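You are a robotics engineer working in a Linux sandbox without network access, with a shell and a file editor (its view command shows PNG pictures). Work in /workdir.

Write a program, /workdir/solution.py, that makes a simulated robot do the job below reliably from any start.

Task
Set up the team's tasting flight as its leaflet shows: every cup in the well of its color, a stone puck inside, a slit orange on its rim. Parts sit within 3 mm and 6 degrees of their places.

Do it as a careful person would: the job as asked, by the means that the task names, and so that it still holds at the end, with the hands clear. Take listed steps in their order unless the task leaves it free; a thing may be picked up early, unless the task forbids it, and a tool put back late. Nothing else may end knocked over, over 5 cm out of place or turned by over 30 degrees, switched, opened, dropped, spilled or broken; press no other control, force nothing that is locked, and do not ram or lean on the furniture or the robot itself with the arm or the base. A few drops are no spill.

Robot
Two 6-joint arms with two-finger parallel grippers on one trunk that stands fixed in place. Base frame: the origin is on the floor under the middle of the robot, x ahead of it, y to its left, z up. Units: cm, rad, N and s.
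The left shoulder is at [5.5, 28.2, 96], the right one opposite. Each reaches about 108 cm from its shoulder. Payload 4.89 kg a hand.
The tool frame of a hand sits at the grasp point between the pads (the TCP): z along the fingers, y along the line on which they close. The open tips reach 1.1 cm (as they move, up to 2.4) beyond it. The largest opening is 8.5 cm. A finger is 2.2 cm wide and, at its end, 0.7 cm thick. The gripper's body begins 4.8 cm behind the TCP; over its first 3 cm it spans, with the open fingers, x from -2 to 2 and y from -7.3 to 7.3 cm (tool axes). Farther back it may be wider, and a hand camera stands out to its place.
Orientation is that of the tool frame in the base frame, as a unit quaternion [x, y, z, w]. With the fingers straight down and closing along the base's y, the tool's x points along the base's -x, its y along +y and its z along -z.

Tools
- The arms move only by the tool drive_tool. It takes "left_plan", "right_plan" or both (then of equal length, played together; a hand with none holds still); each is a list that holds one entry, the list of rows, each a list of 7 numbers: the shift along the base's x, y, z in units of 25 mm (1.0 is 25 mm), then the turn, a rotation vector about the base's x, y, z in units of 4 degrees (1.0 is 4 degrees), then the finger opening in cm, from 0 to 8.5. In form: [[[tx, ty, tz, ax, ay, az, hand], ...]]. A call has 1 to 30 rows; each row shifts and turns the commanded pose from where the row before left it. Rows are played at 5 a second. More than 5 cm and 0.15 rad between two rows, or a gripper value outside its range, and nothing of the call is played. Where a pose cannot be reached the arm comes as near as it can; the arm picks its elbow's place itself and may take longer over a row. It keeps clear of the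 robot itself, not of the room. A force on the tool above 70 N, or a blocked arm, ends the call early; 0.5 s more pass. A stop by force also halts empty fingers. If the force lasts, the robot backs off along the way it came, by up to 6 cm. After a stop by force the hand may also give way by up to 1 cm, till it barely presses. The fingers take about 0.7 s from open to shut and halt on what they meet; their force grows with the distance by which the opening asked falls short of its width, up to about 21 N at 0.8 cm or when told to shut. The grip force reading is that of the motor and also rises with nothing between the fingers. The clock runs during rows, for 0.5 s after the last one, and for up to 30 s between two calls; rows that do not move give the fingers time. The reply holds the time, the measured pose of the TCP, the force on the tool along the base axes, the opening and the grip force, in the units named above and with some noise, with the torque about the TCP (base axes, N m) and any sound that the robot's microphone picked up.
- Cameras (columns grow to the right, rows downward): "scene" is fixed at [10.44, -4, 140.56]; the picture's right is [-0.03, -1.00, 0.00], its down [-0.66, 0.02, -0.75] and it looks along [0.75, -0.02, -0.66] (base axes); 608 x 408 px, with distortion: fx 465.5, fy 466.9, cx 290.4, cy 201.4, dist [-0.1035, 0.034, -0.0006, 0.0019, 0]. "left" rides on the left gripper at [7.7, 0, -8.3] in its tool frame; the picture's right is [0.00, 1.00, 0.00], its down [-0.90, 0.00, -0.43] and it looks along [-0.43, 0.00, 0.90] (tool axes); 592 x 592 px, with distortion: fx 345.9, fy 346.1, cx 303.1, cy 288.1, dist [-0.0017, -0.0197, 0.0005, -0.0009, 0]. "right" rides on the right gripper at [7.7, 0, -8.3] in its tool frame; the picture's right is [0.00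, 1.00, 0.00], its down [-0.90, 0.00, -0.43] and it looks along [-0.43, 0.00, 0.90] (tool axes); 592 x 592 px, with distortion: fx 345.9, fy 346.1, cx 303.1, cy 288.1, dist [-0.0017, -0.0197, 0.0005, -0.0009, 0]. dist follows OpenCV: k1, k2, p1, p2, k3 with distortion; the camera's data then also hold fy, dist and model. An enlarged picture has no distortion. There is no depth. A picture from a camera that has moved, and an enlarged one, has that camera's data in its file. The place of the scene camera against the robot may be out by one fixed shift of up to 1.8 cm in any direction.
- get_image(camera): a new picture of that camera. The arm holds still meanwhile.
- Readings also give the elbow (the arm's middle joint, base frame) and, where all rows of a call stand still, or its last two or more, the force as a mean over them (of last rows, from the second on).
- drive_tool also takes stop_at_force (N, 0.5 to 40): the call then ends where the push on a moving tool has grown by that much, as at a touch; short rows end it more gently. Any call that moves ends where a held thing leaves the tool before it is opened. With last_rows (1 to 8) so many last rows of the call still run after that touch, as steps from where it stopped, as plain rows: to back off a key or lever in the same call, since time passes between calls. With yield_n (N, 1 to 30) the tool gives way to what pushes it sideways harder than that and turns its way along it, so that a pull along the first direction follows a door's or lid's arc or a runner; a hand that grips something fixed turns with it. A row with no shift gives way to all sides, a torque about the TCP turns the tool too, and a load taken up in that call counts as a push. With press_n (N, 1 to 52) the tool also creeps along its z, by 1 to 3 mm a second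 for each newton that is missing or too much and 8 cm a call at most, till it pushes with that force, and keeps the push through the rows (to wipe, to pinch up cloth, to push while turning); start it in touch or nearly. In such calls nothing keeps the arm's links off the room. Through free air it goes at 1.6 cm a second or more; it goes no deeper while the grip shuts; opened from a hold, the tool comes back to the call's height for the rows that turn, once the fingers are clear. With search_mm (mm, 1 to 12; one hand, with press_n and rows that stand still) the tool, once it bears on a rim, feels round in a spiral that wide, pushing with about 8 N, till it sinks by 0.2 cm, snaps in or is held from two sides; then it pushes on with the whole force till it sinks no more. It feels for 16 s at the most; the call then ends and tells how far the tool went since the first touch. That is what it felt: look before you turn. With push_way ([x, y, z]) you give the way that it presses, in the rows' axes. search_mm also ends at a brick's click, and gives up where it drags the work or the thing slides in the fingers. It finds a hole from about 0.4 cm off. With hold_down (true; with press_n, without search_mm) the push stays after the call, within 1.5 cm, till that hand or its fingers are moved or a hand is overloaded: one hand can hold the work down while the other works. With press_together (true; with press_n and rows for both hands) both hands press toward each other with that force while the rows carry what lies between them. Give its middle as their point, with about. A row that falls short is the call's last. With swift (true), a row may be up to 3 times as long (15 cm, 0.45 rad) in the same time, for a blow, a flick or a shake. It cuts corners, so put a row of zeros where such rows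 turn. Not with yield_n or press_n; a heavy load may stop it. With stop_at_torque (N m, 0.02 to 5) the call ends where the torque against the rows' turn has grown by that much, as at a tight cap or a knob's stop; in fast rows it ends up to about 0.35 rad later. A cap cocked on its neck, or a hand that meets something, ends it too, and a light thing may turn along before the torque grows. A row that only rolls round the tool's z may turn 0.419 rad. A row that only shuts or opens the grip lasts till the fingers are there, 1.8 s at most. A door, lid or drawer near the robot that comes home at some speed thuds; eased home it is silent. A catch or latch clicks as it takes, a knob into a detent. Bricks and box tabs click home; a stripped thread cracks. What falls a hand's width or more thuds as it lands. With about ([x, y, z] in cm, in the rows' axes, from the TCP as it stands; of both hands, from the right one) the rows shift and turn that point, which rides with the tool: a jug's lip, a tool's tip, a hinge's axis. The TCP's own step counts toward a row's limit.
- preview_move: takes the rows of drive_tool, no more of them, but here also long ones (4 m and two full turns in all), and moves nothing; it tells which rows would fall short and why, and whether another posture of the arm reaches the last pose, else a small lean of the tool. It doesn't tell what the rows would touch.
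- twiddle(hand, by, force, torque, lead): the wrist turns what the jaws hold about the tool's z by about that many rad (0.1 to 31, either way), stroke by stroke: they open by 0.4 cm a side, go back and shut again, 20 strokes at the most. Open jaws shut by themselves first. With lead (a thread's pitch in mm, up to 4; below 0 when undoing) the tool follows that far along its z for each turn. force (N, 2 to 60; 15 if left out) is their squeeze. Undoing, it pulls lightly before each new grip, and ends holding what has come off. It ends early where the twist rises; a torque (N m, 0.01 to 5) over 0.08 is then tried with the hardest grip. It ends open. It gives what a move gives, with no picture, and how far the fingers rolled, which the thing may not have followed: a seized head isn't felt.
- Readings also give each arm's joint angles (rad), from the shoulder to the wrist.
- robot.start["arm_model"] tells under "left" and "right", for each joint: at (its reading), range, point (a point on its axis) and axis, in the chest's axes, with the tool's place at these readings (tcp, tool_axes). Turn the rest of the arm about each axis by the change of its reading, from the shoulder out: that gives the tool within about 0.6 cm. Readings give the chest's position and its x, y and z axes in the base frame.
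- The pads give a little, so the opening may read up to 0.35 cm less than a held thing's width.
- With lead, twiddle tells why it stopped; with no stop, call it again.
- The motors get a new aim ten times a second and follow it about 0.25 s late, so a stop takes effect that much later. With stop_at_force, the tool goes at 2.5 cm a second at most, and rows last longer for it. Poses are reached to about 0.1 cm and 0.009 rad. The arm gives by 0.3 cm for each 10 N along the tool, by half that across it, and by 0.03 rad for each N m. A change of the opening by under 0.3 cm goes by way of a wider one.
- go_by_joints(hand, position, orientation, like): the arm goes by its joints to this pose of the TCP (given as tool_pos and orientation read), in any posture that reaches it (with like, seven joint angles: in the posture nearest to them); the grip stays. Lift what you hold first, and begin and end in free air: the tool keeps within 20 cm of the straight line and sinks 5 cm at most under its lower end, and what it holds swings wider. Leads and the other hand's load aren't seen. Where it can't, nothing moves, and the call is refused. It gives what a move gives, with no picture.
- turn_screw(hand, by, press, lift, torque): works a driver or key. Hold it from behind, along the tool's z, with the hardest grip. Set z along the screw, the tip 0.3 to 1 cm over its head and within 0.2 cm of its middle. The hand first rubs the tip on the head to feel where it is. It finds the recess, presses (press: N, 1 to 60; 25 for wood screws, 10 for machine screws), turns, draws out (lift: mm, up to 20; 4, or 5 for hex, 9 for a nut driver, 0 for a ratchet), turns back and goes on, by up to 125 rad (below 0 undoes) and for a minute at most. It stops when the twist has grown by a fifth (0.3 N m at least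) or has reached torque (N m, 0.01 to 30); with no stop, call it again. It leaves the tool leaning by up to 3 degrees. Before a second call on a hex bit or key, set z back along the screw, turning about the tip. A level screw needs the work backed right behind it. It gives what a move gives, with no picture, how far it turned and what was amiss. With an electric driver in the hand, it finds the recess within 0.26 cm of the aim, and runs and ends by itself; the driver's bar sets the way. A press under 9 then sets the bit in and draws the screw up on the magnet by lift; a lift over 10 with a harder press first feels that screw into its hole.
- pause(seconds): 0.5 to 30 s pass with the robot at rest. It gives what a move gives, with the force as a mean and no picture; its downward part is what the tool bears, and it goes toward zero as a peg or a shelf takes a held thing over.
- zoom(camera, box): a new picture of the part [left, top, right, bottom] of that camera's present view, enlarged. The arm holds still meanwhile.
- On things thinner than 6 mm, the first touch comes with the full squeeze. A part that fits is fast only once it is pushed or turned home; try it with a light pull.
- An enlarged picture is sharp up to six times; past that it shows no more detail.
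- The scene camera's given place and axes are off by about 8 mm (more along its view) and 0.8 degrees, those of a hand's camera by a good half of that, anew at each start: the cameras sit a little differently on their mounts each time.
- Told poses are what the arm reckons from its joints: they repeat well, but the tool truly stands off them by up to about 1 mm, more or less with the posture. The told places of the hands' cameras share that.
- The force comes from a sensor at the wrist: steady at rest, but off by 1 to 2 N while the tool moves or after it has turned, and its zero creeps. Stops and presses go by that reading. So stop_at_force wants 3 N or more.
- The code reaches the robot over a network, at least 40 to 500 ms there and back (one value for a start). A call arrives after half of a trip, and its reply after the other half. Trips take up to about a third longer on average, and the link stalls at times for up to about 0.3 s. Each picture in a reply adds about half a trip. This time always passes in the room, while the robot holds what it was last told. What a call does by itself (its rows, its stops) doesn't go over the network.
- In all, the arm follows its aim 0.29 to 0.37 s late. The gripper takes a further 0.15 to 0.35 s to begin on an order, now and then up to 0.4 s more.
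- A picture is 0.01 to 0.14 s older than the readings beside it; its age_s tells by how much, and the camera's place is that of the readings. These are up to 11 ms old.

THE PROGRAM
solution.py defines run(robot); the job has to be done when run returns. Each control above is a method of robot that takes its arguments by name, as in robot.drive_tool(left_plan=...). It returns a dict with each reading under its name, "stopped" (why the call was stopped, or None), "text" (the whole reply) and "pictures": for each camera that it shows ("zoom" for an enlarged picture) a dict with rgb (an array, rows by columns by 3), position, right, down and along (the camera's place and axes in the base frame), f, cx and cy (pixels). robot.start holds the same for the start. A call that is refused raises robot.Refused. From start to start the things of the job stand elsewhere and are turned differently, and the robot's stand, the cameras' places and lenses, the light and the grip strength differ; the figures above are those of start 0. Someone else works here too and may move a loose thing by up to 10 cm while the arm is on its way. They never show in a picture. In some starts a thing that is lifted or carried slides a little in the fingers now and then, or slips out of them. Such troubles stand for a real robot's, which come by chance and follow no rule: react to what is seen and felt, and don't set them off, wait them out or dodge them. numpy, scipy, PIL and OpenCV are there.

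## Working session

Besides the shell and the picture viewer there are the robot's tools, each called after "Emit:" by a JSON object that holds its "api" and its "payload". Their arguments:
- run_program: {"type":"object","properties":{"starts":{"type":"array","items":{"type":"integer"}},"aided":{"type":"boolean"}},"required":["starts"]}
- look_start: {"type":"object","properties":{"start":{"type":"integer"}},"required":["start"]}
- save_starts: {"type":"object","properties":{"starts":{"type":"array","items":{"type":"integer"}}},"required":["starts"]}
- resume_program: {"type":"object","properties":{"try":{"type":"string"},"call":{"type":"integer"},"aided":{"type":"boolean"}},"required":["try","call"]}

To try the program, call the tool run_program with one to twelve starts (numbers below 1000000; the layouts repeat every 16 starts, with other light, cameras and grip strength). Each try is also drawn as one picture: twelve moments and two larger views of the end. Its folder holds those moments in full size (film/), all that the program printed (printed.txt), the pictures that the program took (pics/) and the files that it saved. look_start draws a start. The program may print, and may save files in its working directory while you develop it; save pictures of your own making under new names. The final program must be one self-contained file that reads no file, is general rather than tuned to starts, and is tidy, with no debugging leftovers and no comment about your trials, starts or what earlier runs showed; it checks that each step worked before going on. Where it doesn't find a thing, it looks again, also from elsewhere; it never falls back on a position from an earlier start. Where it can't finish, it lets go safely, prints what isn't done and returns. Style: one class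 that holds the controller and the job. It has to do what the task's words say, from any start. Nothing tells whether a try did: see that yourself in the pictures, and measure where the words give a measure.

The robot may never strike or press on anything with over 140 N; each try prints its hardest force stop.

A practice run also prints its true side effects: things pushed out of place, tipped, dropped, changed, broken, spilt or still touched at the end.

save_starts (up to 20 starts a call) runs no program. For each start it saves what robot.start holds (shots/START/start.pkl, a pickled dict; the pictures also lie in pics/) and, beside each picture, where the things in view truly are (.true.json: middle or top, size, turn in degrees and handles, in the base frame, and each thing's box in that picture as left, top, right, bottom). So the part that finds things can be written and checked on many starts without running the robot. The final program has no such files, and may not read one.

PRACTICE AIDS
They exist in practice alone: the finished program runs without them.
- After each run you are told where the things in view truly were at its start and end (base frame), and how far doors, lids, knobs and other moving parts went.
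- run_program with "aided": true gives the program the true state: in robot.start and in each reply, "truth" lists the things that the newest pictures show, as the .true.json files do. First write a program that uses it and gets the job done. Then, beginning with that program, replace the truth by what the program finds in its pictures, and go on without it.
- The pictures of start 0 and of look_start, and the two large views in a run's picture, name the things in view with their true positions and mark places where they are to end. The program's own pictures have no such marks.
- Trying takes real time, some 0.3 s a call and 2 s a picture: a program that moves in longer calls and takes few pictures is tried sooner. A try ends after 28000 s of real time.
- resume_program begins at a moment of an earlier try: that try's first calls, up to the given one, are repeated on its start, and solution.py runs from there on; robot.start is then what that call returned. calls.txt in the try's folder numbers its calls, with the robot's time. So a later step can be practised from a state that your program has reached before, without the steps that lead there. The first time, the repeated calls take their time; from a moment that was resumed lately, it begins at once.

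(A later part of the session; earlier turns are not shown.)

```bash
cd /workdir && sed -n 1,420p solution.py
```

```text
"""Set up the tasting flight as its leaflet shows: cups, then pucks, then oranges.

The job goes in rounds. Each round surveys the table with the three cameras, by fitting
the outlines of the kit to the edges in the pictures, and then builds what is lacking.
Each step is checked by sight or touch; where one fails, the next round begins.

Lengths are in cm and angles in degrees. A pose of a hand is [x, y, z, yaw, lean]:
the tool points down, is leant about its closing axis (above zero: away from its
camera's side) and is then turned about the vertical. A part's pose is that of the
middle of its foot, in the same form; a grip is a part's pose relative to the hand's.
The board's frame has its origin in the middle well and its x toward the blade.
"""
import collections
import itertools
from types import SimpleNamespace

import cv2
import numpy as np
from scipy.optimize import least_squares, linear_sum_assignment
from scipy.spatial.transform import Rotation

HANDS = ("left", "right")
OPEN = 8.5
ROUNDS = 24  # of surveying and building, at the most
PATIENCE = 9  # so many rounds in a row may fail at one step; one that finds nothing to do counts three times
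STRAIGHT = 2.4  # so far above a part's place the hand moves only up and down
CAMERA = np.array([7.7, 0.0, -8.3])
CAMERA_AXIS = np.array([-0.43, 0.0, 0.903])

# The kit. HUES gives the middle and half the range of each color's hue, in the order of the wells.
HUES = {"red": (5, 4), "yellow": (49, 4), "green": (118, 30), "pink": (320, 28), "blue": (218, 14)}
TABLE = 74.0
BOARD_TOP, WELL_FLOOR, WELL_PITCH = 1.8, 0.9, 8.4
CUP_RADIUS, CUP_HEIGHT, CUP_FLOOR, RIM_MIDDLE = 2.6, 5.6, 1.4, 2.475
PUCK_RADIUS, PUCK_HEIGHT = 1.5, 1.6
ORANGE_RADIUS, ORANGE_THICK, SLIT_DEPTH = 2.7, 0.7, 1.5
RACK_TOP, RACK_FLOOR, RACK_PITCH = 1.2, 0.5, 4.4
ORANGE_BEARING = 55.0  # where on the rim the leaflet shows the oranges, from the board's x
LEAFLET_LEAN = 25.0

# A map of the table in the board's frame.
MAP_CELL = 0.4
MAP_X, MAP_Y = np.arange(-52, 52, MAP_CELL), np.arange(-24, 42, MAP_CELL)


def turn(axis, degrees):
    """Rotation matrices about the axis 0, 1 or 2."""
    angle = np.radians(np.asarray(degrees, float))
    i, j = (axis + 1) % 3, (axis + 2) % 3
    matrix = np.zeros(angle.shape + (3, 3))
    matrix[..., axis, axis] = 1
    matrix[..., i, i] = matrix[..., j, j] = np.cos(angle)
    matrix[..., j, i], matrix[..., i, j] = np.sin(angle), -np.sin(angle)
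    return matrix


def upright(pose):
    """Axes of a thing with this pose that stands upright at zero lean."""
    return turn(2, pose[..., 3]) @ turn(1, -pose[..., 4])


def tool_axes(pose):
    return upright(pose) * [-1, 1, -1]


def wrap(degrees, period=360):
    return (degrees + period / 2) % period - period / 2


def bearing(vector):
    return np.degrees(np.arctan2(vector[..., 1], vector[..., 0]))


def tip_reach(opening):
    """How far the finger tips stand beyond the TCP."""
    return np.sqrt(5.7 ** 2 - (opening / 2 - 0.6) ** 2) - 3.28


def hand_balls(opening):
    """Balls (x, y, z, radius) in the tool frame that cover fingers, gripper and camera."""
    tip, half = tip_reach(opening), opening / 2
    balls = [(7.7, 0, -9.5, 2.8), (4.5, 0, -11, 2.5), (-5.5, 0, -13, 3.2), (0, 0, -7.2, 2.4)]
    balls += [(0, 0, z, 4.4) for z in (-10.5, -14, -18, -22, -26)]
    for side in (-1, 1):
        balls += [(x, side * (half + 0.35), tip - z, 0.4) for x in (-0.75, 0, 0.75) for z in (0.4, 1.4)]
        balls += [(x, side * (half + 0.75), tip - z, 0.65) for x in (-0.45, 0.45) for z in (1.45, 2.6)]
        balls += [(0, side * (half + 1.0), tip - 4.6, 1.5), (0, side * (half / 2 + 3.2), -6.8, 2.1),
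                  (0, side * 3.0, -6.8, 2.1)]
    return np.array(balls)


def prism(middle, half, yaw=0.0, rounding=0.0, axes=None):
    """An obstacle: a box whose outline in its own xy plane is widened by the rounding."""
    return np.asarray(middle, float), turn(2, yaw) if axes is None else axes, np.asarray(half, float), rounding


def prism_distance(shape, points):
    middle, axes, half, rounding = shape
    beyond = np.abs((points - middle) @ axes) - half
    across = np.hypot(np.maximum(beyond[..., 0], 0), np.maximum(beyond[..., 1], 0)) - rounding
    across += np.minimum(np.maximum(beyond[..., 0], beyond[..., 1]), 0)
    above = beyond[..., 2]
    return np.hypot(np.maximum(across, 0), np.maximum(above, 0)) + np.minimum(np.maximum(across, above), 0)


def board_shapes(place, yaw):
    """The board's tray, handle and blade, given a function that places board coordinates."""
    return [prism(place(1.5, -0.4), [23.5, 4.1, BOARD_TOP], yaw), prism(place(-27, -0.4), [6, 1.6, BOARD_TOP], yaw),
            prism(place(29, 3.5), [7.5, 3.8, BOARD_TOP + 0.1], yaw + 42)]


ON_BOARD = np.min([prism_distance(shape, np.stack(np.broadcast_arrays(MAP_X, MAP_Y[:, None], 0), -1))
                   for shape in board_shapes(lambda x, y: [x, y, 0], 0)], axis=0) < 0.3


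def project(view, points):
    """Pixels of points in the base frame; NaN for those far out of the view."""
    local = (points - view.position) @ view.axes
    depth = np.where(local[..., 2] > 1, local[..., 2], np.nan)
    x, y = local[..., 0] / depth, local[..., 1] / depth
    k1, k2, p1, p2, k3 = view.dist
    r2 = x * x + y * y
    r2 = np.where(r2 < 1.8, r2, np.nan)
    gain = 1 + r2 * (k1 + r2 * (k2 + r2 * k3))
    return view.centre + view.focal * np.stack([x * gain + 2 * p1 * x * y + p2 * (r2 + 2 * x * x),
                                                y * gain + 2 * p2 * x * y + p1 * (r2 + 2 * y * y)], -1)


def sample(image, pixels):
    """The image's values at a 2-D array of pixels; zero outside of it."""
    return cv2.remap(np.float32(image), np.float32(np.nan_to_num(pixels, nan=-9)), None, cv2.INTER_LINEAR)


def hide(view, points):
    """Leave out of the view what a convex body with these corners covers."""
    local = (points - view.position) @ view.axes
    pixels = view.centre + view.focal * local[:, :2] / np.maximum(local[:, 2:], 0.5)
    cv2.fillConvexPoly(view.clear, cv2.convexHull(pixels.round().astype(np.int32)), 0)


def ring_mean(image, inner, outer, cell):
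    size = int(outer / cell)
    radius = np.hypot(*np.mgrid[-size:size + 1, -size:size + 1]) * cell
    kernel = ((radius >= inner) & (radius <= outer)).astype(np.float32)
    return cv2.filter2D(image, -1, kernel / kernel.sum())


def peaks(image, count, apart):
    """The (row, column, value) of the highest spots, at least `apart` cells from each other."""
    image, found = image.copy(), []
    for _ in range(count):
        row, column = np.unravel_index(image.argmax(), image.shape)
        found.append((row, column, image[row, column]))
        cv2.circle(image, (int(column), int(row)), int(apart), -9, -1)
    return found


def best_stamps(image, stamp, size, cell, angles, count):
    """Where the turned weights stamp(x, y) answer best to the image: a list of (answer, row, column, angle)."""
    ys, xs = np.mgrid[-size:size + cell / 2:cell, -size:size + cell / 2:cell]
    answers = []
    for angle in angles:
        c, s = turn(2, angle)[:2, 0]
        kernel = stamp(c * xs + s * ys, c * ys - s * xs).astype(np.float32)
        answers.append(cv2.filter2D(image.astype(np.float32), -1, kernel / kernel[kernel > 0].sum(),
                                    borderType=cv2.BORDER_CONSTANT))
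    answers = np.array(answers)
    return [(value, row, column, angles[answers[:, row, column].argmax()])
            for row, column, value in peaks(answers.max(0), count, 3 / cell)]


def hsv(view):
    return cv2.split(cv2.cvtColor(cv2.GaussianBlur(view.rgb, (0, 0), 0.8).astype(np.float32) / 255,
                                  cv2.COLOR_RGB2HSV))


def tints(view):
    """For each color of the kit, a picture of how well each pixel shows it."""
    if "tints" not in view.fields:
        hue, saturation, value = hsv(view)
        strength = np.clip(saturation * value / (value + 0.05) / 0.3, 0, 1)
        view.fields["tints"] = [np.float16(strength * np.exp(-(np.maximum(abs(wrap(hue - middle)) - half, 0) / 8) ** 2))
                                for middle, half in HUES.values()]
    return view.fields["tints"]


def edge_field(view, blur):
    """The color gradient's outer product (xx, xy, yy) at each pixel."""
    if blur not in view.fields:
        lab = cv2.cvtColor(view.rgb.astype(np.float32) / 255, cv2.COLOR_RGB2Lab) * np.float32([0.8, 1, 1])
        lab = cv2.GaussianBlur(lab, (0, 0), blur)
        gx, gy = (cv2.Scharr(lab, -1, k, 1 - k, scale=blur / 32) for k in (1, 0))
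        view.fields[blur] = np.dstack([(gx * gx).sum(2), (gx * gy).sum(2), (gy * gy).sum(2)])
    return view.fields[blur]


def circle(radius, z, count=48, eye=None, facing=0):
    """Points and tangents of a level circle; with facing, of its half toward (+1) or away from (-1) the eye."""
    angle = np.linspace(0, 2 * np.pi, count, endpoint=False)
    out = np.column_stack([np.cos(angle), np.sin(angle), np.zeros(count)])
    lines = np.hstack([out * radius + [0, 0, z], np.cross([0, 0, 1], out)])
    return lines[facing * (out @ eye - radius) > 0] if facing else lines


def segment(start, end, count):
    start, end = np.array(start, float), np.array(end, float)
    points = start + (np.arange(count)[:, None] + 0.5) / count * (end - start)
    return np.hstack([points, np.tile((end - start) / np.linalg.norm(end - start), (count, 1))])


def through(lines, eye, radius, z):
    """Which of the points are seen through a level round opening."""
    points = lines[:, :3]
    crossing = points + (eye - points) * ((z - points[:, 2:]) / (eye[2] - points[:, 2:]))
    return np.hypot(crossing[:, 0], crossing[:, 1]) < radius


def well_outline(eye):
    floor = circle(2.49, WELL_FLOOR, 96)
    return np.vstack([floor[through(floor, eye, 2.6, 1.6)], circle(2.64, 1.6, 64), circle(2.83, BOARD_TOP, 48)])


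def puck_outline(eye):
    return np.vstack([circle(1.48, 1.45, 64, eye, -1), circle(1.42, 1.5, 48, eye, 1), circle(1.48, 0, 48, eye, 1)])


def rim_outline(eye):
    return np.vstack([circle(2.57, CUP_HEIGHT - 0.02, 80), circle(2.31, CUP_HEIGHT - 0.02, 80),
                      circle(2.61, CUP_HEIGHT - 0.25, 48, eye, 1), circle(2.33, CUP_HEIGHT - 0.25, 32, eye, -1)])


def cup_outline(eye):
    floor = circle(2.3, CUP_FLOOR, 64)
    return np.vstack([rim_outline(eye), floor[through(floor, eye, 2.3, CUP_HEIGHT)], circle(2.61, CUP_FLOOR, 64),
                      circle(2.56, 0.05, 48, eye, 1)])


def drum_outline(eye, radius=PUCK_RADIUS - 0.02, height=PUCK_HEIGHT - 0.03):
    """A puck, or another solid drum on the z axis, from any side."""
    spread = np.degrees(np.arccos(min(radius / np.hypot(*eye[:2]), 1)))
    sides = radius * turn(2, bearing(eye) + np.array([-spread, spread]))[:, :, 0]
    return np.vstack([circle(radius, 0, 48, eye, eye[2] > 0), circle(radius, height, 48, eye, eye[2] < height)]
                     + [segment(side, side + [0, 0, height], 8) for side in sides])


def tumbled_outline(eye):
    """A cup from any side."""
    return np.vstack([drum_outline(eye, CUP_RADIUS, CUP_FLOOR), circle(2.57, CUP_HEIGHT - 0.1, 112)])


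def wheel_outline(eye, radius, thickness, low):
    """The two edges of a wheel on the y axis above the angle `low`, and its ends as seen from the eye."""
    toward = np.pi / 2 - np.arctan2(eye[0], eye[2])
    spread = np.arccos(min(radius / np.hypot(eye[0], eye[2]), 1))
    first, last = max(low, toward - spread), min(np.pi - low, toward + spread)
    lines = []
    for y in (-thickness / 2, thickness / 2):
        angle = np.linspace(*((low, np.pi - low) if eye[1] / y > 1 else (first, last)), 40)
        out = np.column_stack([np.cos(angle), np.zeros(40), np.sin(angle)])
        lines.append(np.hstack([out * radius + [0, y, 0], np.cross([0, 1, 0], out)]))
    for angle in (first, last):
        x, z = radius * np.cos(angle), radius * np.sin(angle)
        lines.append(segment([x, -0.43 * thickness, z], [x, 0.43 * thickness, z], 16))
    return np.vstack(lines)


def edgewise_outline(eye):
    """A puck that stands on its edge."""
    lift = np.array([0, 0, PUCK_RADIUS, 0, 0, 0])
    return wheel_outline(eye - lift[:3], PUCK_RADIUS - 0.02, PUCK_HEIGHT - 0.03, -np.pi / 2) + lift


def orange_outline(eye):
    return wheel_outline(eye, ORANGE_RADIUS, ORANGE_THICK, 0.0)


def racked_outline(eye):
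    return wheel_outline(eye, ORANGE_RADIUS, ORANGE_THICK, np.arcsin((RACK_TOP - RACK_FLOOR) / ORANGE_RADIUS))


def loose_outline(eye):
    """A whole orange, with its cut and its slit where a face of it shows."""
    if abs(eye[1]) < 0.2 * eye[2]:
        return orange_outline(eye)
    face = np.array([0, np.copysign(ORANGE_THICK / 2, eye[1]), 0, 0, 0, 0])
    arc = circle(ORANGE_RADIUS, 0, 72)[1:36, [0, 2, 1, 3, 5, 4]]
    cut = np.vstack([segment([0.3 * side, 0, 0], [2.6 * side, 0, 0], 10) for side in (-1, 1)])
    slit = np.vstack([segment([x, 0, 0.1], [x, 0, SLIT_DEPTH - 0.1], 6) for x in (-0.21, 0.21)])
    behind = np.vstack([arc[arc[:, :3] @ eye > ORANGE_RADIUS ** 2], cut[:len(cut) * bool(eye[2] < 0)]])
    return np.vstack([arc + face, cut + face, slit + face, behind - face])


def slice_outline(eye, outline=loose_outline):
    """An orange whose y runs along its cut, so that it leans over onto a face."""
    return outline(eye[[1, 0, 2]])[:, [1, 0, 2, 4, 3, 5]]


def slumped_outline(eye):
    """An orange that leans against a wall of its slot."""
    return slice_outline(eye, racked_outline)


def rack_outline(eye):
    """The rack's top, with its x along the slots, and the ends of the slots."""
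    corners = [(x, y, RACK_TOP) for x, y in ((-3.5, -11.5), (3.5, -11.5), (3.5, 11.5), (-3.5, 11.5))]
    lines = [segment(corners[k - 1], corners[k], 30 if k % 2 else 60) for k in range(4)]
    for y in (np.arange(5) - 2) * RACK_PITCH:
        side = y + np.sign(eye[1] - y) * 0.4
        lines.append(segment([-2.6, side, RACK_TOP], [2.6, side, RACK_TOP], 10))
    return np.vstack(lines)


def edge_response(view, lines, pose, poses, blur):
    """Edge strength across and along the lines for each of the poses near a pose, and whether each point is in view."""
    pixels = project(view, poses[:, None, :3] + lines[:, :3] @ upright(poses).transpose(0, 2, 1))
    start, end = (project(view, pose[:3] + (lines[:, :3] + step * lines[:, 3:]) @ upright(pose).T)
                  for step in (0, 0.05))
    tx, ty = np.nan_to_num((end - start) / np.linalg.norm(end - start, axis=1, keepdims=True)).T
    xx, xy, yy = np.moveaxis(sample(edge_field(view, blur), pixels), 2, 0)
    across = np.maximum(xx * ty * ty - 2 * xy * tx * ty + yy * tx * tx, 0)
    return across, np.maximum(xx + yy - across, 0), sample(view.clear, pixels) > 0.99


def edge_scores(view, lines, pose, poses, blur):
    """How well the lines lie on edges at each of the poses; a point that is not in view counts as the mean."""
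    sums, counts = [], []
    for some in np.array_split(poses, 1 + len(poses) // 300):
        across, along, seen = edge_response(view, lines, pose, some, blur)
        sums.append(((across ** 0.25 - 0.5 * along ** 0.25) * seen).sum(1))
        counts.append(seen.sum(1))
    sums, counts = np.concatenate(sums), np.concatenate(counts)
    return sums + (len(lines) - counts) * sums.sum() / max(counts.sum(), 1)


def outline_shares(views, outline, pose):
    """The share of the outline's visible points that lie on an edge, and the share that is visible."""
    across, along, seen = np.concatenate([edge_response(
        view, outline((view.position - pose[:3]) @ upright(pose)), pose, pose[None], 1.0) for view in views], axis=2)
    return ((across > 6 * along + 0.5) * seen).sum() / max(seen.sum(), 1), seen.mean()


def fit_outline(views, outline, pose, spans):
    """The pose within the spans (along its own yaw's axes) at which the outline lies best on edges, and its shares."""
    pose, spans = np.array(pose, float), np.array(spans, float)
    scale = max(view.focal[0] / np.linalg.norm(view.position - pose[:3]) for view in views)
    free = np.count_nonzero(spans)
    fine = 1.5 / scale * np.array([1, 1, 1, 15, 15])
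    counts = np.minimum(np.ceil(spans / fine), (0, 60, 22, 8, 4, 3)[free]).astype(int)
    steps = spans / np.maximum(counts, 1)
    while True:
        blur = float(np.clip(np.round((steps / fine).max()), 1, 6))
        offsets = np.stack(np.meshgrid(*[np.arange(-n, n + 1) for n in counts], indexing="ij"), -1).reshape(-1, 5)
        poses = offsets * steps
        poses[:, :3] = poses[:, :3] @ turn(2, pose[3]).T
        poses += pose
        total = sum(edge_scores(view, outline((view.position - pose[:3]) @ upright(pose)), pose, poses, blur)
                    for view in views)
        pose = poses[np.argmax(total - 1e-6 * np.abs(offsets).sum(1))]
        if (steps / fine).max() < 0.08:
            return pose, *outline_shares(views, outline, pose)
        counts, steps = np.minimum(counts, 3 if free < 4 else 2), steps / 2


def edge_layers(view):
    """For each of eight directions, a picture of where a plain edge runs that way."""
    if "layers" not in view.fields:
        xx, xy, yy = cv2.split(edge_field(view, 1.0))
        layers = []
        for tx, ty in turn(2, np.arange(8) * 22.5)[:, :2, 0]:
            across = np.maximum(xx * ty * ty - 2 * xy * tx * ty + yy * tx * tx, 0)
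            plain = np.float32((across > 5 * (xx + yy - across)) * np.minimum(np.sqrt(across) / 2.5, 1))
            layers.append(cv2.dilate(plain, np.ones((3, 3))) * view.clear + 0.3 * (1 - view.clear))
        view.fields["layers"] = np.array(layers)
    return view.fields["layers"]


def scan_outline(views, outline, poses, span):
    """A quick, rough search among these poses and their level shifts by up to the span: (score, pose)."""
    steps = np.arange(-span, span, 0.2)
    shifts = np.array(list(itertools.product(steps, steps, [0], [0], [0])))
    scores = np.zeros((len(poses), len(shifts)))
    for view, (score, pose) in itertools.product(views, zip(scores, poses)):
        layers, axes = edge_layers(view), upright(pose)
        lines = outline((view.position - pose[:3]) @ axes)[::2]
        points = pose[:3] + lines[:, :3] @ axes.T
        pixels, middle = project(view, points), points.mean(0)
        directions = bearing(project(view, points + 0.05 * lines[:, 3:] @ axes.T) - pixels) / 22.5
        cells = np.nan_to_num([directions, pixels[:, 1], pixels[:, 0]]).round().astype(int)
        moves = np.nan_to_num(project(view, middle + shifts[:, :3]) - project(view, middle)).round().astype(int)
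        index = np.ravel_multi_index(cells, layers.shape, mode=("wrap", "clip", "clip"))
        score += layers.take(index + moves @ [[1], [layers.shape[2]]], mode="clip").mean(1)
    row, column = np.unravel_index(scores.argmax(), scores.shape)
    return scores[row, column] / len(views), poses[row] + shifts[column]


def warmth(view):
    """How much redder than blue each pixel is: high on wood, highest on oranges, near zero on stone and paper."""
    red, _, blue = cv2.split(cv2.GaussianBlur(view.rgb, (0, 0), 0.8).astype(np.float32))
    return (red - blue) / (red + blue + 12)


def stoniness(view):
    """One where a pixel is grey and not bright."""
    _, saturation, value = hsv(view)
    return np.float32((saturation * value < 0.08 + 0.17 * value) & (value < 0.7))


# For each kind of part: its step; its outline, standing and dropped; its shape (half length, half thickness, rounding,
# height); the opening that goes round it, the one that holds it and the one that lets it go; the leans of the hand
# that suit it; the angle from the tool's z at which the camera is to see it and its place; how far it can slide down
# the pads. Oranges are soft and are held gently. A slice is an orange that is pinched by its ends.
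KINDS = {
    "cup": SimpleNamespace(
        step="cup", outline=cup_outline, dropped=tumbled_outline, shape=(0, 0, CUP_RADIUS, CUP_HEIGHT),
        wide=8.5, tight=4.0, loose=6.9, sight=12, slide=3.2,
        leans=(0, 10, -10, 20, -20, -30, -38, -45, -52, 30, 38, -60, -72, 72, -82, -90)),
    "puck": SimpleNamespace(
        step="puck", outline=puck_outline, dropped=drum_outline, shape=(0, 0, PUCK_RADIUS, PUCK_HEIGHT),
        wide=5.4, tight=1.8, loose=4.2, leans=(0, 8, -8, 16, -16, 24, -24, -32), sight=12, slide=1.1),
    "orange": SimpleNamespace(
```

Emit:
{"api": "run_program", "payload": {"starts": [200,201,202,203,204,205,206,207,208,209]}}

```text
start 200: the program ran to its end; ended at 728 s after 302 calls; force stops 0; side effects: none; picture: runs/033_start200/film.png
truly, at the start (base frame, cm): red tasting cup middle [88.6, -6.0, 76.8], turned -17.0 degrees; chilling stone puck middle [45.9, -6.3, 74.8], turned -24.0 degrees; orange half-wheel middle [77.6, -29.7, 75.9], turned 44.0 degrees; yellow tasting cup middle [67.4, -17.9, 76.8], turned -24.0 degrees; chilling stone puck middle [74.4, 27.5, 74.8], turned -174.0 degrees; orange half-wheel middle [80.7, -32.8, 75.9], turned 44.0 degrees; green tasting cup middle [104.0, -18.4, 76.8], turned 136.0 degrees; chilling stone puck middle [45.2, 7.3, 74.8], turned -116.0 degrees; orange half-wheel middle [83.8, -36.0, 75.9], turned 44.0 degrees; pink tasting cup middle [75.6, 7.7, 76.8], turned -44.0 degrees; chilling stone puck middle [56.5, -11.9, 74.8], turned 115.0 degrees; orange half-wheel middle [86.8, -39.2, 75.9], turned 44.0 degrees; blue tasting cup middle [84.5, 1.5, 76.8], turned -53.0 degrees; chilling stone puck middle [62.8, -23.4, 74.8], turned 123.0 degrees; orange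 half-wheel middle [89.9, -42.3, 75.9], turned 44.0 degrees; hockey stick serving board middle [77.7, -9.7, 74.9], turned -45.0 degrees
truly, at the end (base frame, cm): red tasting cup middle [62.4, 1.3, 77.7], turned -7.0 degrees; chilling stone puck middle [62.4, 1.4, 77.1], turned -30.0 degrees; orange half-wheel middle [64.8, 1.8, 80.3], turned 10.0 degrees; yellow tasting cup middle [68.3, -4.6, 77.7], turned -14.0 degrees; chilling stone puck middle [74.4, -10.6, 77.1], turned 170.0 degrees; orange half-wheel middle [82.6, -16.0, 80.3], turned 10.0 degrees; green tasting cup middle [74.3, -10.6, 77.7], turned 147.0 degrees; chilling stone puck middle [80.3, -16.4, 77.1], turned -142.0 degrees; orange half-wheel middle [70.7, -4.1, 80.3], turned 10.0 degrees; pink tasting cup middle [80.2, -16.5, 77.7], turned -54.0 degrees; chilling stone puck middle [68.5, -4.5, 77.1], turned 122.0 degrees; orange half-wheel middle [76.7, -10.0, 80.3], turned 10.0 degrees; blue tasting cup middle [86.1, -22.4, 77.7], turned -73.0 degrees; chilling stone puck middle [86.1, -22.3, 77.1], turned 126.0 degrees; orange half-wheel middle [88.5, -21.9, 80.3], turned 10.0 degrees
The tasting flight is set up.

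start 201: the program ran to its end; ended at 621 s after 307 calls; force stops 0; side effects: none; picture: runs/033_start201/film.png
truly, at the start (base frame, cm): red tasting cup middle [86.9, -10.1, 76.8], turned -52.0 degrees; chilling stone puck middle [73.1, 10.3, 74.8], turned 153.0 degrees; orange half-wheel middle [71.0, -32.2, 75.9], turned 47.0 degrees; yellow tasting cup middle [68.8, 18.7, 76.8], turned 60.0 degrees; chilling stone puck middle [66.0, -28.3, 74.8], turned -136.0 degrees; orange half-wheel middle [74.2, -35.2, 75.9], turned 47.0 degrees; green tasting cup middle [96.6, -17.3, 76.8], turned -64.0 degrees; chilling stone puck middle [40.6, -2.6, 74.8], turned 37.0 degrees; orange half-wheel middle [77.4, -38.2, 75.9], turned 47.0 degrees; pink tasting cup middle [71.4, 2.1, 76.8], turned -45.0 degrees; chilling stone puck middle [52.0, -8.3, 74.8], turned -34.0 degrees; orange half-wheel middle [80.7, -41.2, 75.9], turned 47.0 degrees; blue tasting cup middle [80.7, -1.8, 76.8], turned -60.0 degrees; chilling stone puck middle [56.0, -12.4, 74.8], turned -30.0 degrees; orange half-wheel middle [83.9, -44.2, 75.9], turned 47.0 degrees; garnish rest middle [77.4, -38.2, 74.6], turned -43.0 degrees
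truly, at the end (base frame, cm): red tasting cup middle [58.9, -2.3, 77.7], turned -32.0 degrees; chilling stone puck middle [58.9, -2.3, 77.1], turned 134.0 degrees; orange half-wheel middle [79.1, -19.7, 80.3], turned 9.0 degrees; yellow tasting cup middle [64.7, -8.3, 77.7], turned 40.0 degrees; chilling stone puck middle [82.8, -26.0, 77.1], turned -126.0 degrees; orange half-wheel middle [67.2, -7.9, 80.3], turned 10.0 degrees; green tasting cup middle [70.8, -14.1, 77.7], turned -63.0 degrees; chilling stone puck middle [64.9, -8.3, 77.1], turned 36.0 degrees; orange half-wheel middle [85.1, -25.6, 80.3], turned 11.0 degrees; pink tasting cup middle [76.7, -20.1, 77.7], turned -66.0 degrees; chilling stone puck middle [70.9, -14.1, 77.1], turned -49.0 degrees; orange half-wheel middle [61.3, -1.9, 80.3], turned 10.0 degrees; blue tasting cup middle [82.6, -26.0, 77.7], turned -71.0 degrees; chilling stone puck middle [76.8, -20.1, 77.1], turned -49.0 degrees; orange half-wheel middle [73.1, -13.6, 80.3], turned 10.0 degrees
the puck is not where it should be; looking again
The tasting flight is set up.

start 202: the program ran to its end; ended at 717 s after 297 calls; force stops 0; side effects: none; picture: runs/033_start202/film.png
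truly, at the start (base frame, cm): red tasting cup middle [93.6, -4.1, 76.8], turned -63.0 degrees; chilling stone puck middle [94.8, 25.2, 74.8], turned -66.0 degrees; orange half-wheel middle [67.1, -7.8, 75.9], turned 6.0 degrees; yellow tasting cup middle [66.0, 17.5, 76.8], turned 148.0 degrees; chilling stone puck middle [66.0, 36.3, 74.8], turned -98.0 degrees; orange half-wheel middle [67.6, -12.2, 75.9], turned 6.0 degrees; green tasting cup middle [92.8, -18.6, 76.8], turned -69.0 degrees; chilling stone puck middle [63.7, -0.6, 74.8], turned 144.0 degrees; orange half-wheel middle [68.0, -16.6, 75.9], turned 6.0 degrees; pink tasting cup middle [94.2, 11.0, 76.8], turned -85.0 degrees; chilling stone puck middle [66.7, 8.2, 74.8], turned 34.0 degrees; orange half-wheel middle [68.4, -20.9, 75.9], turned 6.0 degrees; blue tasting cup middle [70.7, 0.2, 76.8], turned 110.0 degrees; chilling stone puck middle [63.8, 24.4, 74.8], turned -4.0 degrees; orange half-wheel middle [68.9, -25.3, 75.9], turned 6.0 degrees; garnish rest middle [68.0, -16.6, 74.6], turned -84.0 degrees
truly, at the end (base frame, cm): red tasting cup middle [80.0, 16.7, 77.7], turned -53.0 degrees; chilling stone puck middle [80.1, 0.0, 77.1], turned -74.0 degrees; orange half-wheel middle [82.0, 6.9, 80.3], turned -35.0 degrees; yellow tasting cup middle [80.0, 8.4, 77.7], turned 138.0 degrees; chilling stone puck middle [80.1, 16.6, 77.1], turned -116.0 degrees; orange half-wheel middle [82.0, 15.3, 80.3], turned -35.0 degrees; green tasting cup middle [80.0, 0.0, 77.7], turned -49.0 degrees; chilling stone puck middle [80.1, -8.5, 77.1], turned 137.0 degrees; orange half-wheel middle [82.0, -18.1, 80.3], turned -35.0 degrees; pink tasting cup middle [79.9, -8.5, 77.7], turned -106.0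 degrees; chilling stone puck middle [80.1, -16.8, 77.1], turned 17.0 degrees; orange half-wheel middle [82.0, -9.9, 80.3], turned -35.0 degrees; blue tasting cup middle [80.0, -16.7, 77.7], turned 102.0 degrees; chilling stone puck middle [80.1, 8.4, 77.1], turned -17.0 degrees; orange half-wheel middle [82.1, -1.4, 80.3], turned 145.0 degrees
The tasting flight is set up.

start 203: the program ran to its end; ended at 643 s after 314 calls; force stops 0; side effects: none; picture: runs/033_start203/film.png
truly, at the start (base frame, cm): red tasting cup middle [91.5, -7.6, 76.8], turned 156.0 degrees; chilling stone puck middle [46.3, 12.7, 74.8], turned -173.0 degrees; orange half-wheel middle [73.4, -31.3, 75.9], turned 32.0 degrees; yellow tasting cup middle [68.8, 13.4, 76.8], turned -48.0 degrees; chilling stone puck middle [45.0, -4.0, 74.8], turned 46.0 degrees; orange half-wheel middle [75.8, -35.0, 75.9], turned 32.0 degrees; green tasting cup middle [100.8, -19.8, 76.8], turned 177.0 degrees; chilling stone puck middle [56.7, -21.3, 74.8], turned -98.0 degrees; orange half-wheel middle [78.2, -38.7, 75.9], turned 32.0 degrees; pink tasting cup middle [72.5, 6.4, 76.8], turned 150.0 degrees; chilling stone puck middle [51.9, -6.6, 74.8], turned 157.0 degrees; orange half-wheel middle [80.5, -42.4, 75.9], turned 32.0 degrees; blue tasting cup middle [81.8, -1.0, 76.8], turned -109.0 degrees; chilling stone puck middle [69.2, -25.9, 74.8], turned -34.0 degrees; orange half-wheel middle [82.9, -46.2, 75.9], turned 32.0 degrees; garnish rest middle [78.2, -38.7, 74.6], turned -58.0 degrees
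truly, at the end (base frame, cm): red tasting cup middle [58.8, -2.3, 77.7], turned 166.0 degrees; chilling stone puck middle [65.0, -8.1, 77.1], turned -176.0 degrees; orange half-wheel middle [61.3, -1.9, 80.3], turned 10.0 degrees; yellow tasting cup middle [64.9, -8.2, 77.7], turned -57.0 degrees; chilling stone puck middle [82.7, -26.0, 77.1], turned 4.0 degrees; orange half-wheel middle [79.1, -19.6, 80.3], turned 10.0 degrees; green tasting cup middle [70.8, -14.1, 77.7], turned -173.0 degrees; chilling stone puck middle [76.7, -20.0, 77.1], turned -92.0 degrees; orange half-wheel middle [67.3, -7.7, 80.3], turned 10.0 degrees; pink tasting cup middle [76.7, -20.0, 77.7], turned 128.0 degrees; chilling stone puck middle [58.8, -2.4, 77.1], turned 161.0 degrees; orange half-wheel middle [73.2, -13.7, 80.3], turned 10.0 degrees; blue tasting cup middle [82.6, -26.0, 77.7], turned -128.0 degrees; chilling stone puck middle [70.8, -14.0, 77.1], turned -25.0 degrees; orange half-wheel middle [85.1, -25.5, 80.3], turned 10.0 degrees
the cup is not where it should be; looking again
The tasting flight is set up.

start 204: the program ran to its end; ended at 613 s after 309 calls; force stops 0; side effects: none; picture: runs/033_start204/film.png
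truly, at the start (base frame, cm): red tasting cup middle [93.4, -0.5, 76.8], turned -74.0 degrees; chilling stone puck middle [45.4, 8.6, 74.8], turned 3.0 degrees; orange half-wheel middle [80.7, -25.5, 75.9], turned 49.0 degrees; yellow tasting cup middle [72.0, 23.5, 76.8], turned 158.0 degrees; chilling stone puck middle [55.1, -3.3, 74.8], turned 9.0 degrees; orange half-wheel middle [84.0, -28.4, 75.9], turned 49.0 degrees; green tasting cup middle [97.0, -8.4, 76.8], turned -42.0 degrees; chilling stone puck middle [62.2, -2.8, 74.8], turned 56.0 degrees; orange half-wheel middle [87.3, -31.3, 75.9], turned 49.0 degrees; pink tasting cup middle [77.1, 16.6, 76.8], turned -168.0 degrees; chilling stone puck middle [53.6, 4.0, 74.8], turned 28.0 degrees; orange half-wheel middle [90.6, -34.2, 75.9], turned 49.0 degrees; blue tasting cup middle [84.5, 5.4, 76.8], turned -51.0 degrees; chilling stone puck middle [73.6, -23.0, 74.8], turned -20.0 degrees; orange half-wheel middle [93.9, -37.1, 75.9], turned 49.0 degrees; garnish rest middle [87.3, -31.3, 74.6], turned -41.0 degrees
truly, at the end (base frame, cm): red tasting cup middle [65.8, 4.8, 77.7], turned -64.0 degrees; chilling stone puck middle [83.8, -12.9, 77.1], turned -19.0 degrees; orange half-wheel middle [68.3, 5.2, 80.3], turned 10.0 degrees; yellow tasting cup middle [71.9, -1.1, 77.7], turned 137.0 degrees; chilling stone puck middle [65.8, 4.8, 77.1], turned 11.0 degrees; orange half-wheel middle [80.3, -6.6, 80.3], turned 10.0 degrees; green tasting cup middle [77.9, -7.1, 77.7], turned -33.0 degrees; chilling stone puck middle [77.9, -7.0, 77.1], turned 45.0 degrees; orange half-wheel middle [74.3, -0.7, 80.3], turned 10.0 degrees; pink tasting cup middle [83.8, -13.0, 77.7], turned -178.0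 degrees; chilling stone puck middle [72.1, -1.1, 77.1], turned 11.0 degrees; orange half-wheel middle [86.2, -12.5, 80.3], turned 10.0 degrees; blue tasting cup middle [89.7, -19.0, 77.7], turned -70.0 degrees; chilling stone puck middle [89.8, -18.9, 77.1], turned -28.0 degrees; orange half-wheel middle [92.2, -18.5, 80.3], turned 10.0 degrees
The tasting flight is set up.

start 205: the program ran to its end; ended at 670 s after 282 calls; force stops 0; side effects: none; picture: runs/033_start205/film.png
truly, at the start (base frame, cm): red tasting cup middle [64.6, -15.9, 76.8], turned -9.0 degrees; chilling stone puck middle [50.9, -2.7, 74.8], turned -4.0 degrees; orange half-wheel middle [78.0, -30.9, 75.9], turned 44.0 degrees; yellow tasting cup middle [69.4, 16.2, 76.8], turned 28.0 degrees; chilling stone puck middle [71.3, -20.8, 74.8], turned -120.0 degrees; orange half-wheel middle [81.0, -34.0, 75.9], turned 44.0 degrees; green tasting cup middle [93.4, -6.0, 76.8], turned 5.0 degrees; chilling stone puck middle [58.1, -7.8, 74.8], turned 9.0 degrees; orange half-wheel middle [84.1, -37.2, 75.9], turned 44.0 degrees; pink tasting cup middle [76.4, 6.9, 76.8], turned -21.0 degrees; chilling stone puck middle [44.8, 13.2, 74.8], turned -115.0 degrees; orange half-wheel middle [87.2, -40.3, 75.9], turned 44.0 degrees; blue tasting cup middle [84.9, 3.2, 76.8], turned -51.0 degrees; chilling stone puck middle [54.7, -13.1, 74.8], turned 43.0 degrees; orange half-wheel middle [90.3, -43.5, 75.9], turned 44.0 degrees; hockey stick serving board middle [77.7, -9.7, 74.9], turned -45.0 degrees
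truly, at the end (base frame, cm): red tasting cup middle [62.3, 1.2, 77.7], turned 0.0 degrees; chilling stone puck middle [80.4, -16.6, 77.1], turned -24.0 degrees; orange half-wheel middle [70.7, -4.3, 80.3], turned 10.0 degrees; yellow tasting cup middle [68.3, -4.8, 77.7], turned 8.0 degrees; chilling stone puck middle [62.4, 1.2, 77.1], turned -93.0 degrees; orange half-wheel middle [82.7, -16.1, 80.3], turned 10.0 degrees; green tasting cup middle [74.2, -10.6, 77.7], turned 5.0 degrees; chilling stone puck middle [68.3, -4.8, 77.1], turned 9.0 degrees; orange half-wheel middle [64.8, 1.6, 80.3], turned 10.0 degrees; pink tasting cup middle [80.2, -16.6, 77.7], turned -31.0 degrees; chilling stone puck middle [86.0, -22.4, 77.1], turned -153.0 degrees; orange half-wheel middle [76.7, -10.2, 80.3], turned 10.0 degrees; blue tasting cup middle [86.0, -22.5, 77.7], turned -71.0 degrees; chilling stone puck middle [74.2, -10.5, 77.1], turned 44.0 degrees; orange half-wheel middle [88.5, -22.1, 80.3], turned 10.0 degrees
The tasting flight is set up.

start 206: the program ran to its end; ended at 639 s after 318 calls; force stops 0; side effects: none; picture: runs/033_start206/film.png
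truly, at the start (base frame, cm): red tasting cup middle [92.0, -3.2, 76.8], turned -45.0 degrees; chilling stone puck middle [48.4, 2.9, 74.8], turned 135.0 degrees; orange half-wheel middle [80.0, -24.5, 75.9], turned 45.0 degrees; yellow tasting cup middle [76.4, 19.5, 76.8], turned 133.0 degrees; chilling stone puck middle [48.0, 15.5, 74.8], turned 160.0 degrees; orange half-wheel middle [83.1, -27.6, 75.9], turned 45.0 degrees; green tasting cup middle [100.5, -11.9, 76.8], turned -60.0 degrees; chilling stone puck middle [66.3, -14.2, 74.8], turned -37.0 degrees; orange half-wheel middle [86.2, -30.8, 75.9], turned 45.0 degrees; pink tasting cup middle [79.5, 10.8, 76.8], turned -57.0 degrees; chilling stone puck middle [40.9, 9.4, 74.8], turned 71.0 degrees; orange half-wheel middle [89.3, -33.9, 75.9], turned 45.0 degrees; blue tasting cup middle [88.9, 5.5, 76.8], turned -29.0 degrees; chilling stone puck middle [62.4, -3.2, 74.8], turned -172.0 degrees; orange half-wheel middle [92.3, -37.0, 75.9], turned 45.0 degrees; hockey stick serving board middle [81.2, -6.2, 74.9], turned -45.0 degrees
truly, at the end (base frame, cm): red tasting cup middle [65.9, 4.9, 77.7], turned -30.0 degrees; chilling stone puck middle [66.0, 4.9, 77.1], turned 153.0 degrees; orange half-wheel middle [80.3, -6.6, 80.3], turned 10.0 degrees; yellow tasting cup middle [71.8, -1.2, 77.7], turned 112.0 degrees; chilling stone puck middle [83.9, -13.0, 77.1], turned 135.0 degrees; orange half-wheel middle [74.3, -0.7, 80.3], turned 10.0 degrees; green tasting cup middle [77.8, -7.1, 77.7], turned -50.0 degrees; chilling stone puck middle [71.9, -1.1, 77.1], turned -28.0 degrees; orange half-wheel middle [68.4, 5.4, 80.3], turned 10.0 degrees; pink tasting cup middle [83.8, -13.0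, 77.7], turned -107.0 degrees; chilling stone puck middle [89.7, -18.8, 77.1], turned 32.0 degrees; orange half-wheel middle [86.2, -12.5, 80.3], turned 10.0 degrees; blue tasting cup middle [89.7, -18.9, 77.7], turned -39.0 degrees; chilling stone puck middle [77.9, -7.0, 77.1], turned -179.0 degrees; orange half-wheel middle [92.1, -18.5, 80.3], turned 10.0 degrees
the cup is not where it should be; looking again
The tasting flight is set up.

start 207: the program ran to its end; ended at 739 s after 320 calls; force stops 0; side effects: none; picture: runs/033_start207/film.png
truly, at the start (base frame, cm): red tasting cup middle [75.6, 60.9, 76.8], turned -17.0 degrees; chilling stone puck middle [55.5, 31.8, 74.8], turned 29.0 degrees; orange half-wheel middle [79.9, 33.9, 75.9], turned 81.0 degrees; yellow tasting cup middle [28.8, 31.8, 76.8], turned -30.0 degrees; chilling stone puck middle [42.5, 36.2, 74.8], turned -123.0 degrees; orange half-wheel middle [84.3, 33.2, 75.9], turned 81.0 degrees; green tasting cup middle [87.8, 61.3, 76.8], turned 9.0 degrees; chilling stone puck middle [69.4, 30.4, 74.8], turned 29.0 degrees; orange half-wheel middle [88.6, 32.5, 75.9], turned 81.0 degrees; pink tasting cup middle [51.5, 60.5, 76.8], turned 8.0 degrees; chilling stone puck middle [43.1, 30.3, 74.8], turned -58.0 degrees; orange half-wheel middle [93.0, 31.8, 75.9], turned 81.0 degrees; blue tasting cup middle [65.3, 61.8, 76.8], turned 46.0 degrees; chilling stone puck middle [63.5, 34.4, 74.8], turned 15.0 degrees; orange half-wheel middle [97.3, 31.1, 75.9], turned 81.0 degrees; tasting flight leaflet middle [63.1, 78.7, 87.3], turned -3.0 degrees
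truly, at the end (base frame, cm): red tasting cup middle [48.2, 45.1, 77.7], turned -16.0 degrees; chilling stone puck middle [73.5, 45.2, 77.1], turned 49.0 degrees; orange half-wheel middle [49.6, 47.1, 80.3], turned 55.0 degrees; yellow tasting cup middle [56.5, 45.0, 77.7], turned -26.0 degrees; chilling stone puck middle [81.9, 45.1, 77.1], turned -115.0 degrees; orange half-wheel middle [58.0, 47.1, 80.3], turned 55.0 degrees; green tasting cup middle [65.0, 45.1, 77.7], turned 10.0 degrees; chilling stone puck middle [56.6, 45.1, 77.1], turned 60.0 degrees; orange half-wheel middle [74.7, 47.0, 80.3], turned 55.0 degrees; pink tasting cup middle [73.4, 45.1, 77.7], turned -12.0 degrees; chilling stone puck middle [48.2, 45.1, 77.1], turned -34.0 degrees; orange half-wheel middle [83.2, 47.0, 80.3], turned 55.0 degrees; blue tasting cup middle [81.9, 45.0, 77.7], turned 26.0 degrees; chilling stone puck middle [65.1, 45.2, 77.1], turned 37.0 degrees; orange half-wheel middle [66.4, 47.1, 80.3], turned 55.0 degrees; hockey stick serving board middle [66.8, 48.1, 74.9], turned 0.0 degrees
the cup is not where it should be; looking again
The tasting flight is set up.

start 208: the program ran to its end; ended at 712 s after 373 calls; force stops 0; side effects: none; picture: runs/033_start208/film.png
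truly, at the start (base frame, cm): red tasting cup middle [88.8, -3.8, 76.8], turned -42.0 degrees; chilling stone puck middle [50.0, -3.5, 74.8], turned 171.0 degrees; orange half-wheel middle [75.4, -32.5, 75.9], turned 46.0 degrees; yellow tasting cup middle [77.2, 21.4, 76.8], turned 43.0 degrees; chilling stone puck middle [53.2, -11.0, 74.8], turned 16.0 degrees; orange half-wheel middle [78.5, -35.6, 75.9], turned 46.0 degrees; green tasting cup middle [96.3, -9.1, 76.8], turned -104.0 degrees; chilling stone puck middle [71.4, -27.7, 74.8], turned 117.0 degrees; orange half-wheel middle [81.7, -38.7, 75.9], turned 46.0 degrees; pink tasting cup middle [77.1, 9.5, 76.8], turned 103.0 degrees; chilling stone puck middle [61.6, -18.7, 74.8], turned -47.0 degrees; orange half-wheel middle [84.8, -41.8, 75.9], turned 46.0 degrees; blue tasting cup middle [81.9, 1.4, 76.8], turned -39.0 degrees; chilling stone puck middle [68.8, -16.4, 74.8], turned -161.0 degrees; orange half-wheel middle [88.0, -44.8, 75.9], turned 46.0 degrees; hockey stick serving board middle [77.7, -9.7, 74.9], turned -45.0 degrees
truly, at the end (base frame, cm): red tasting cup middle [62.4, 1.3, 77.7], turned -32.0 degrees; chilling stone puck middle [62.5, 1.4, 77.1], turned -177.0 degrees; orange half-wheel middle [76.7, -10.0, 80.3], turned 10.0 degrees; yellow tasting cup middle [68.3, -4.7, 77.7], turned 23.0 degrees; chilling stone puck middle [80.3, -16.5, 77.1], turned 1.0 degrees; orange half-wheel middle [64.8, 1.8, 80.3], turned 10.0 degrees; green tasting cup middle [74.2, -10.5, 77.7], turned -106.0 degrees; chilling stone puck middle [74.3, -10.5, 77.1], turned 137.0 degrees; orange half-wheel middle [82.6, -16.0, 80.3], turned 10.0 degrees; pink tasting cup middle [80.3, -16.5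, 77.7], turned 83.0 degrees; chilling stone puck middle [68.5, -4.6, 77.1], turned -43.0 degrees; orange half-wheel middle [70.7, -4.2, 80.3], turned 10.0 degrees; blue tasting cup middle [86.2, -22.5, 77.7], turned -48.0 degrees; chilling stone puck middle [86.3, -22.4, 77.1], turned -172.0 degrees; orange half-wheel middle [88.6, -21.9, 80.3], turned 10.0 degrees
the puck is not where it should be; looking again
the orange did not come up; looking again
The tasting flight is set up.

start 209: the program ran to its end; ended at 597 s after 286 calls; force stops 0; side effects: none; picture: runs/033_start209/film.png
truly, at the start (base frame, cm): red tasting cup middle [96.5, 2.3, 76.8], turned -131.0 degrees; chilling stone puck middle [66.2, -4.3, 74.8], turned -71.0 degrees; orange half-wheel middle [81.7, -24.3, 75.9], turned 52.0 degrees; yellow tasting cup middle [77.9, 22.0, 76.8], turned -65.0 degrees; chilling stone puck middle [57.2, 5.7, 74.8], turned 47.0 degrees; orange half-wheel middle [85.2, -27.0, 75.9], turned 52.0 degrees; green tasting cup middle [103.4, -2.1, 76.8], turned -27.0 degrees; chilling stone puck middle [64.3, -11.2, 74.8], turned -14.0 degrees; orange half-wheel middle [88.7, -29.7, 75.9], turned 52.0 degrees; pink tasting cup middle [86.2, 15.2, 76.8], turned -49.0 degrees; chilling stone puck middle [50.2, 8.9, 74.8], turned 72.0 degrees; orange half-wheel middle [92.2, -32.3, 75.9], turned 52.0 degrees; blue tasting cup middle [91.1, 8.9, 76.8], turned -23.0 degrees; chilling stone puck middle [73.2, -11.9, 74.8], turned 96.0 degrees; orange half-wheel middle [95.6, -35.0, 75.9], turned 52.0 degrees; garnish rest middle [88.7, -29.7, 74.6], turned -38.0 degrees
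truly, at the end (base frame, cm): red tasting cup middle [69.5, 8.4, 77.7], turned -131.0 degrees; chilling stone puck middle [69.5, 8.5, 77.1], turned -57.0 degrees; orange half-wheel middle [83.9, -3.1, 80.3], turned 10.0 degrees; yellow tasting cup middle [75.3, 2.3, 77.7], turned -75.0 degrees; chilling stone puck middle [87.4, -9.5, 77.1], turned 25.0 degrees; orange half-wheel middle [77.8, 2.9, 80.3], turned -170.0 degrees; green tasting cup middle [81.4, -3.5, 77.7], turned -17.0 degrees; chilling stone puck middle [81.5, -3.6, 77.1], turned -4.0 degrees; orange half-wheel middle [71.9, 8.9, 80.3], turned -170.0 degrees; pink tasting cup middle [87.3, -9.5, 77.7], turned -59.0 degrees; chilling stone puck middle [93.2, -15.5, 77.1], turned 46.0 degrees; orange half-wheel middle [95.7, -15.1, 80.3], turned 10.0 degrees; blue tasting cup middle [93.3, -15.5, 77.7], turned -33.0 degrees; chilling stone puck middle [75.4, 2.4, 77.1], turned 103.0 degrees; orange half-wheel middle [89.8, -9.0, 80.3], turned 10.0 degrees
The tasting flight is set up.
```

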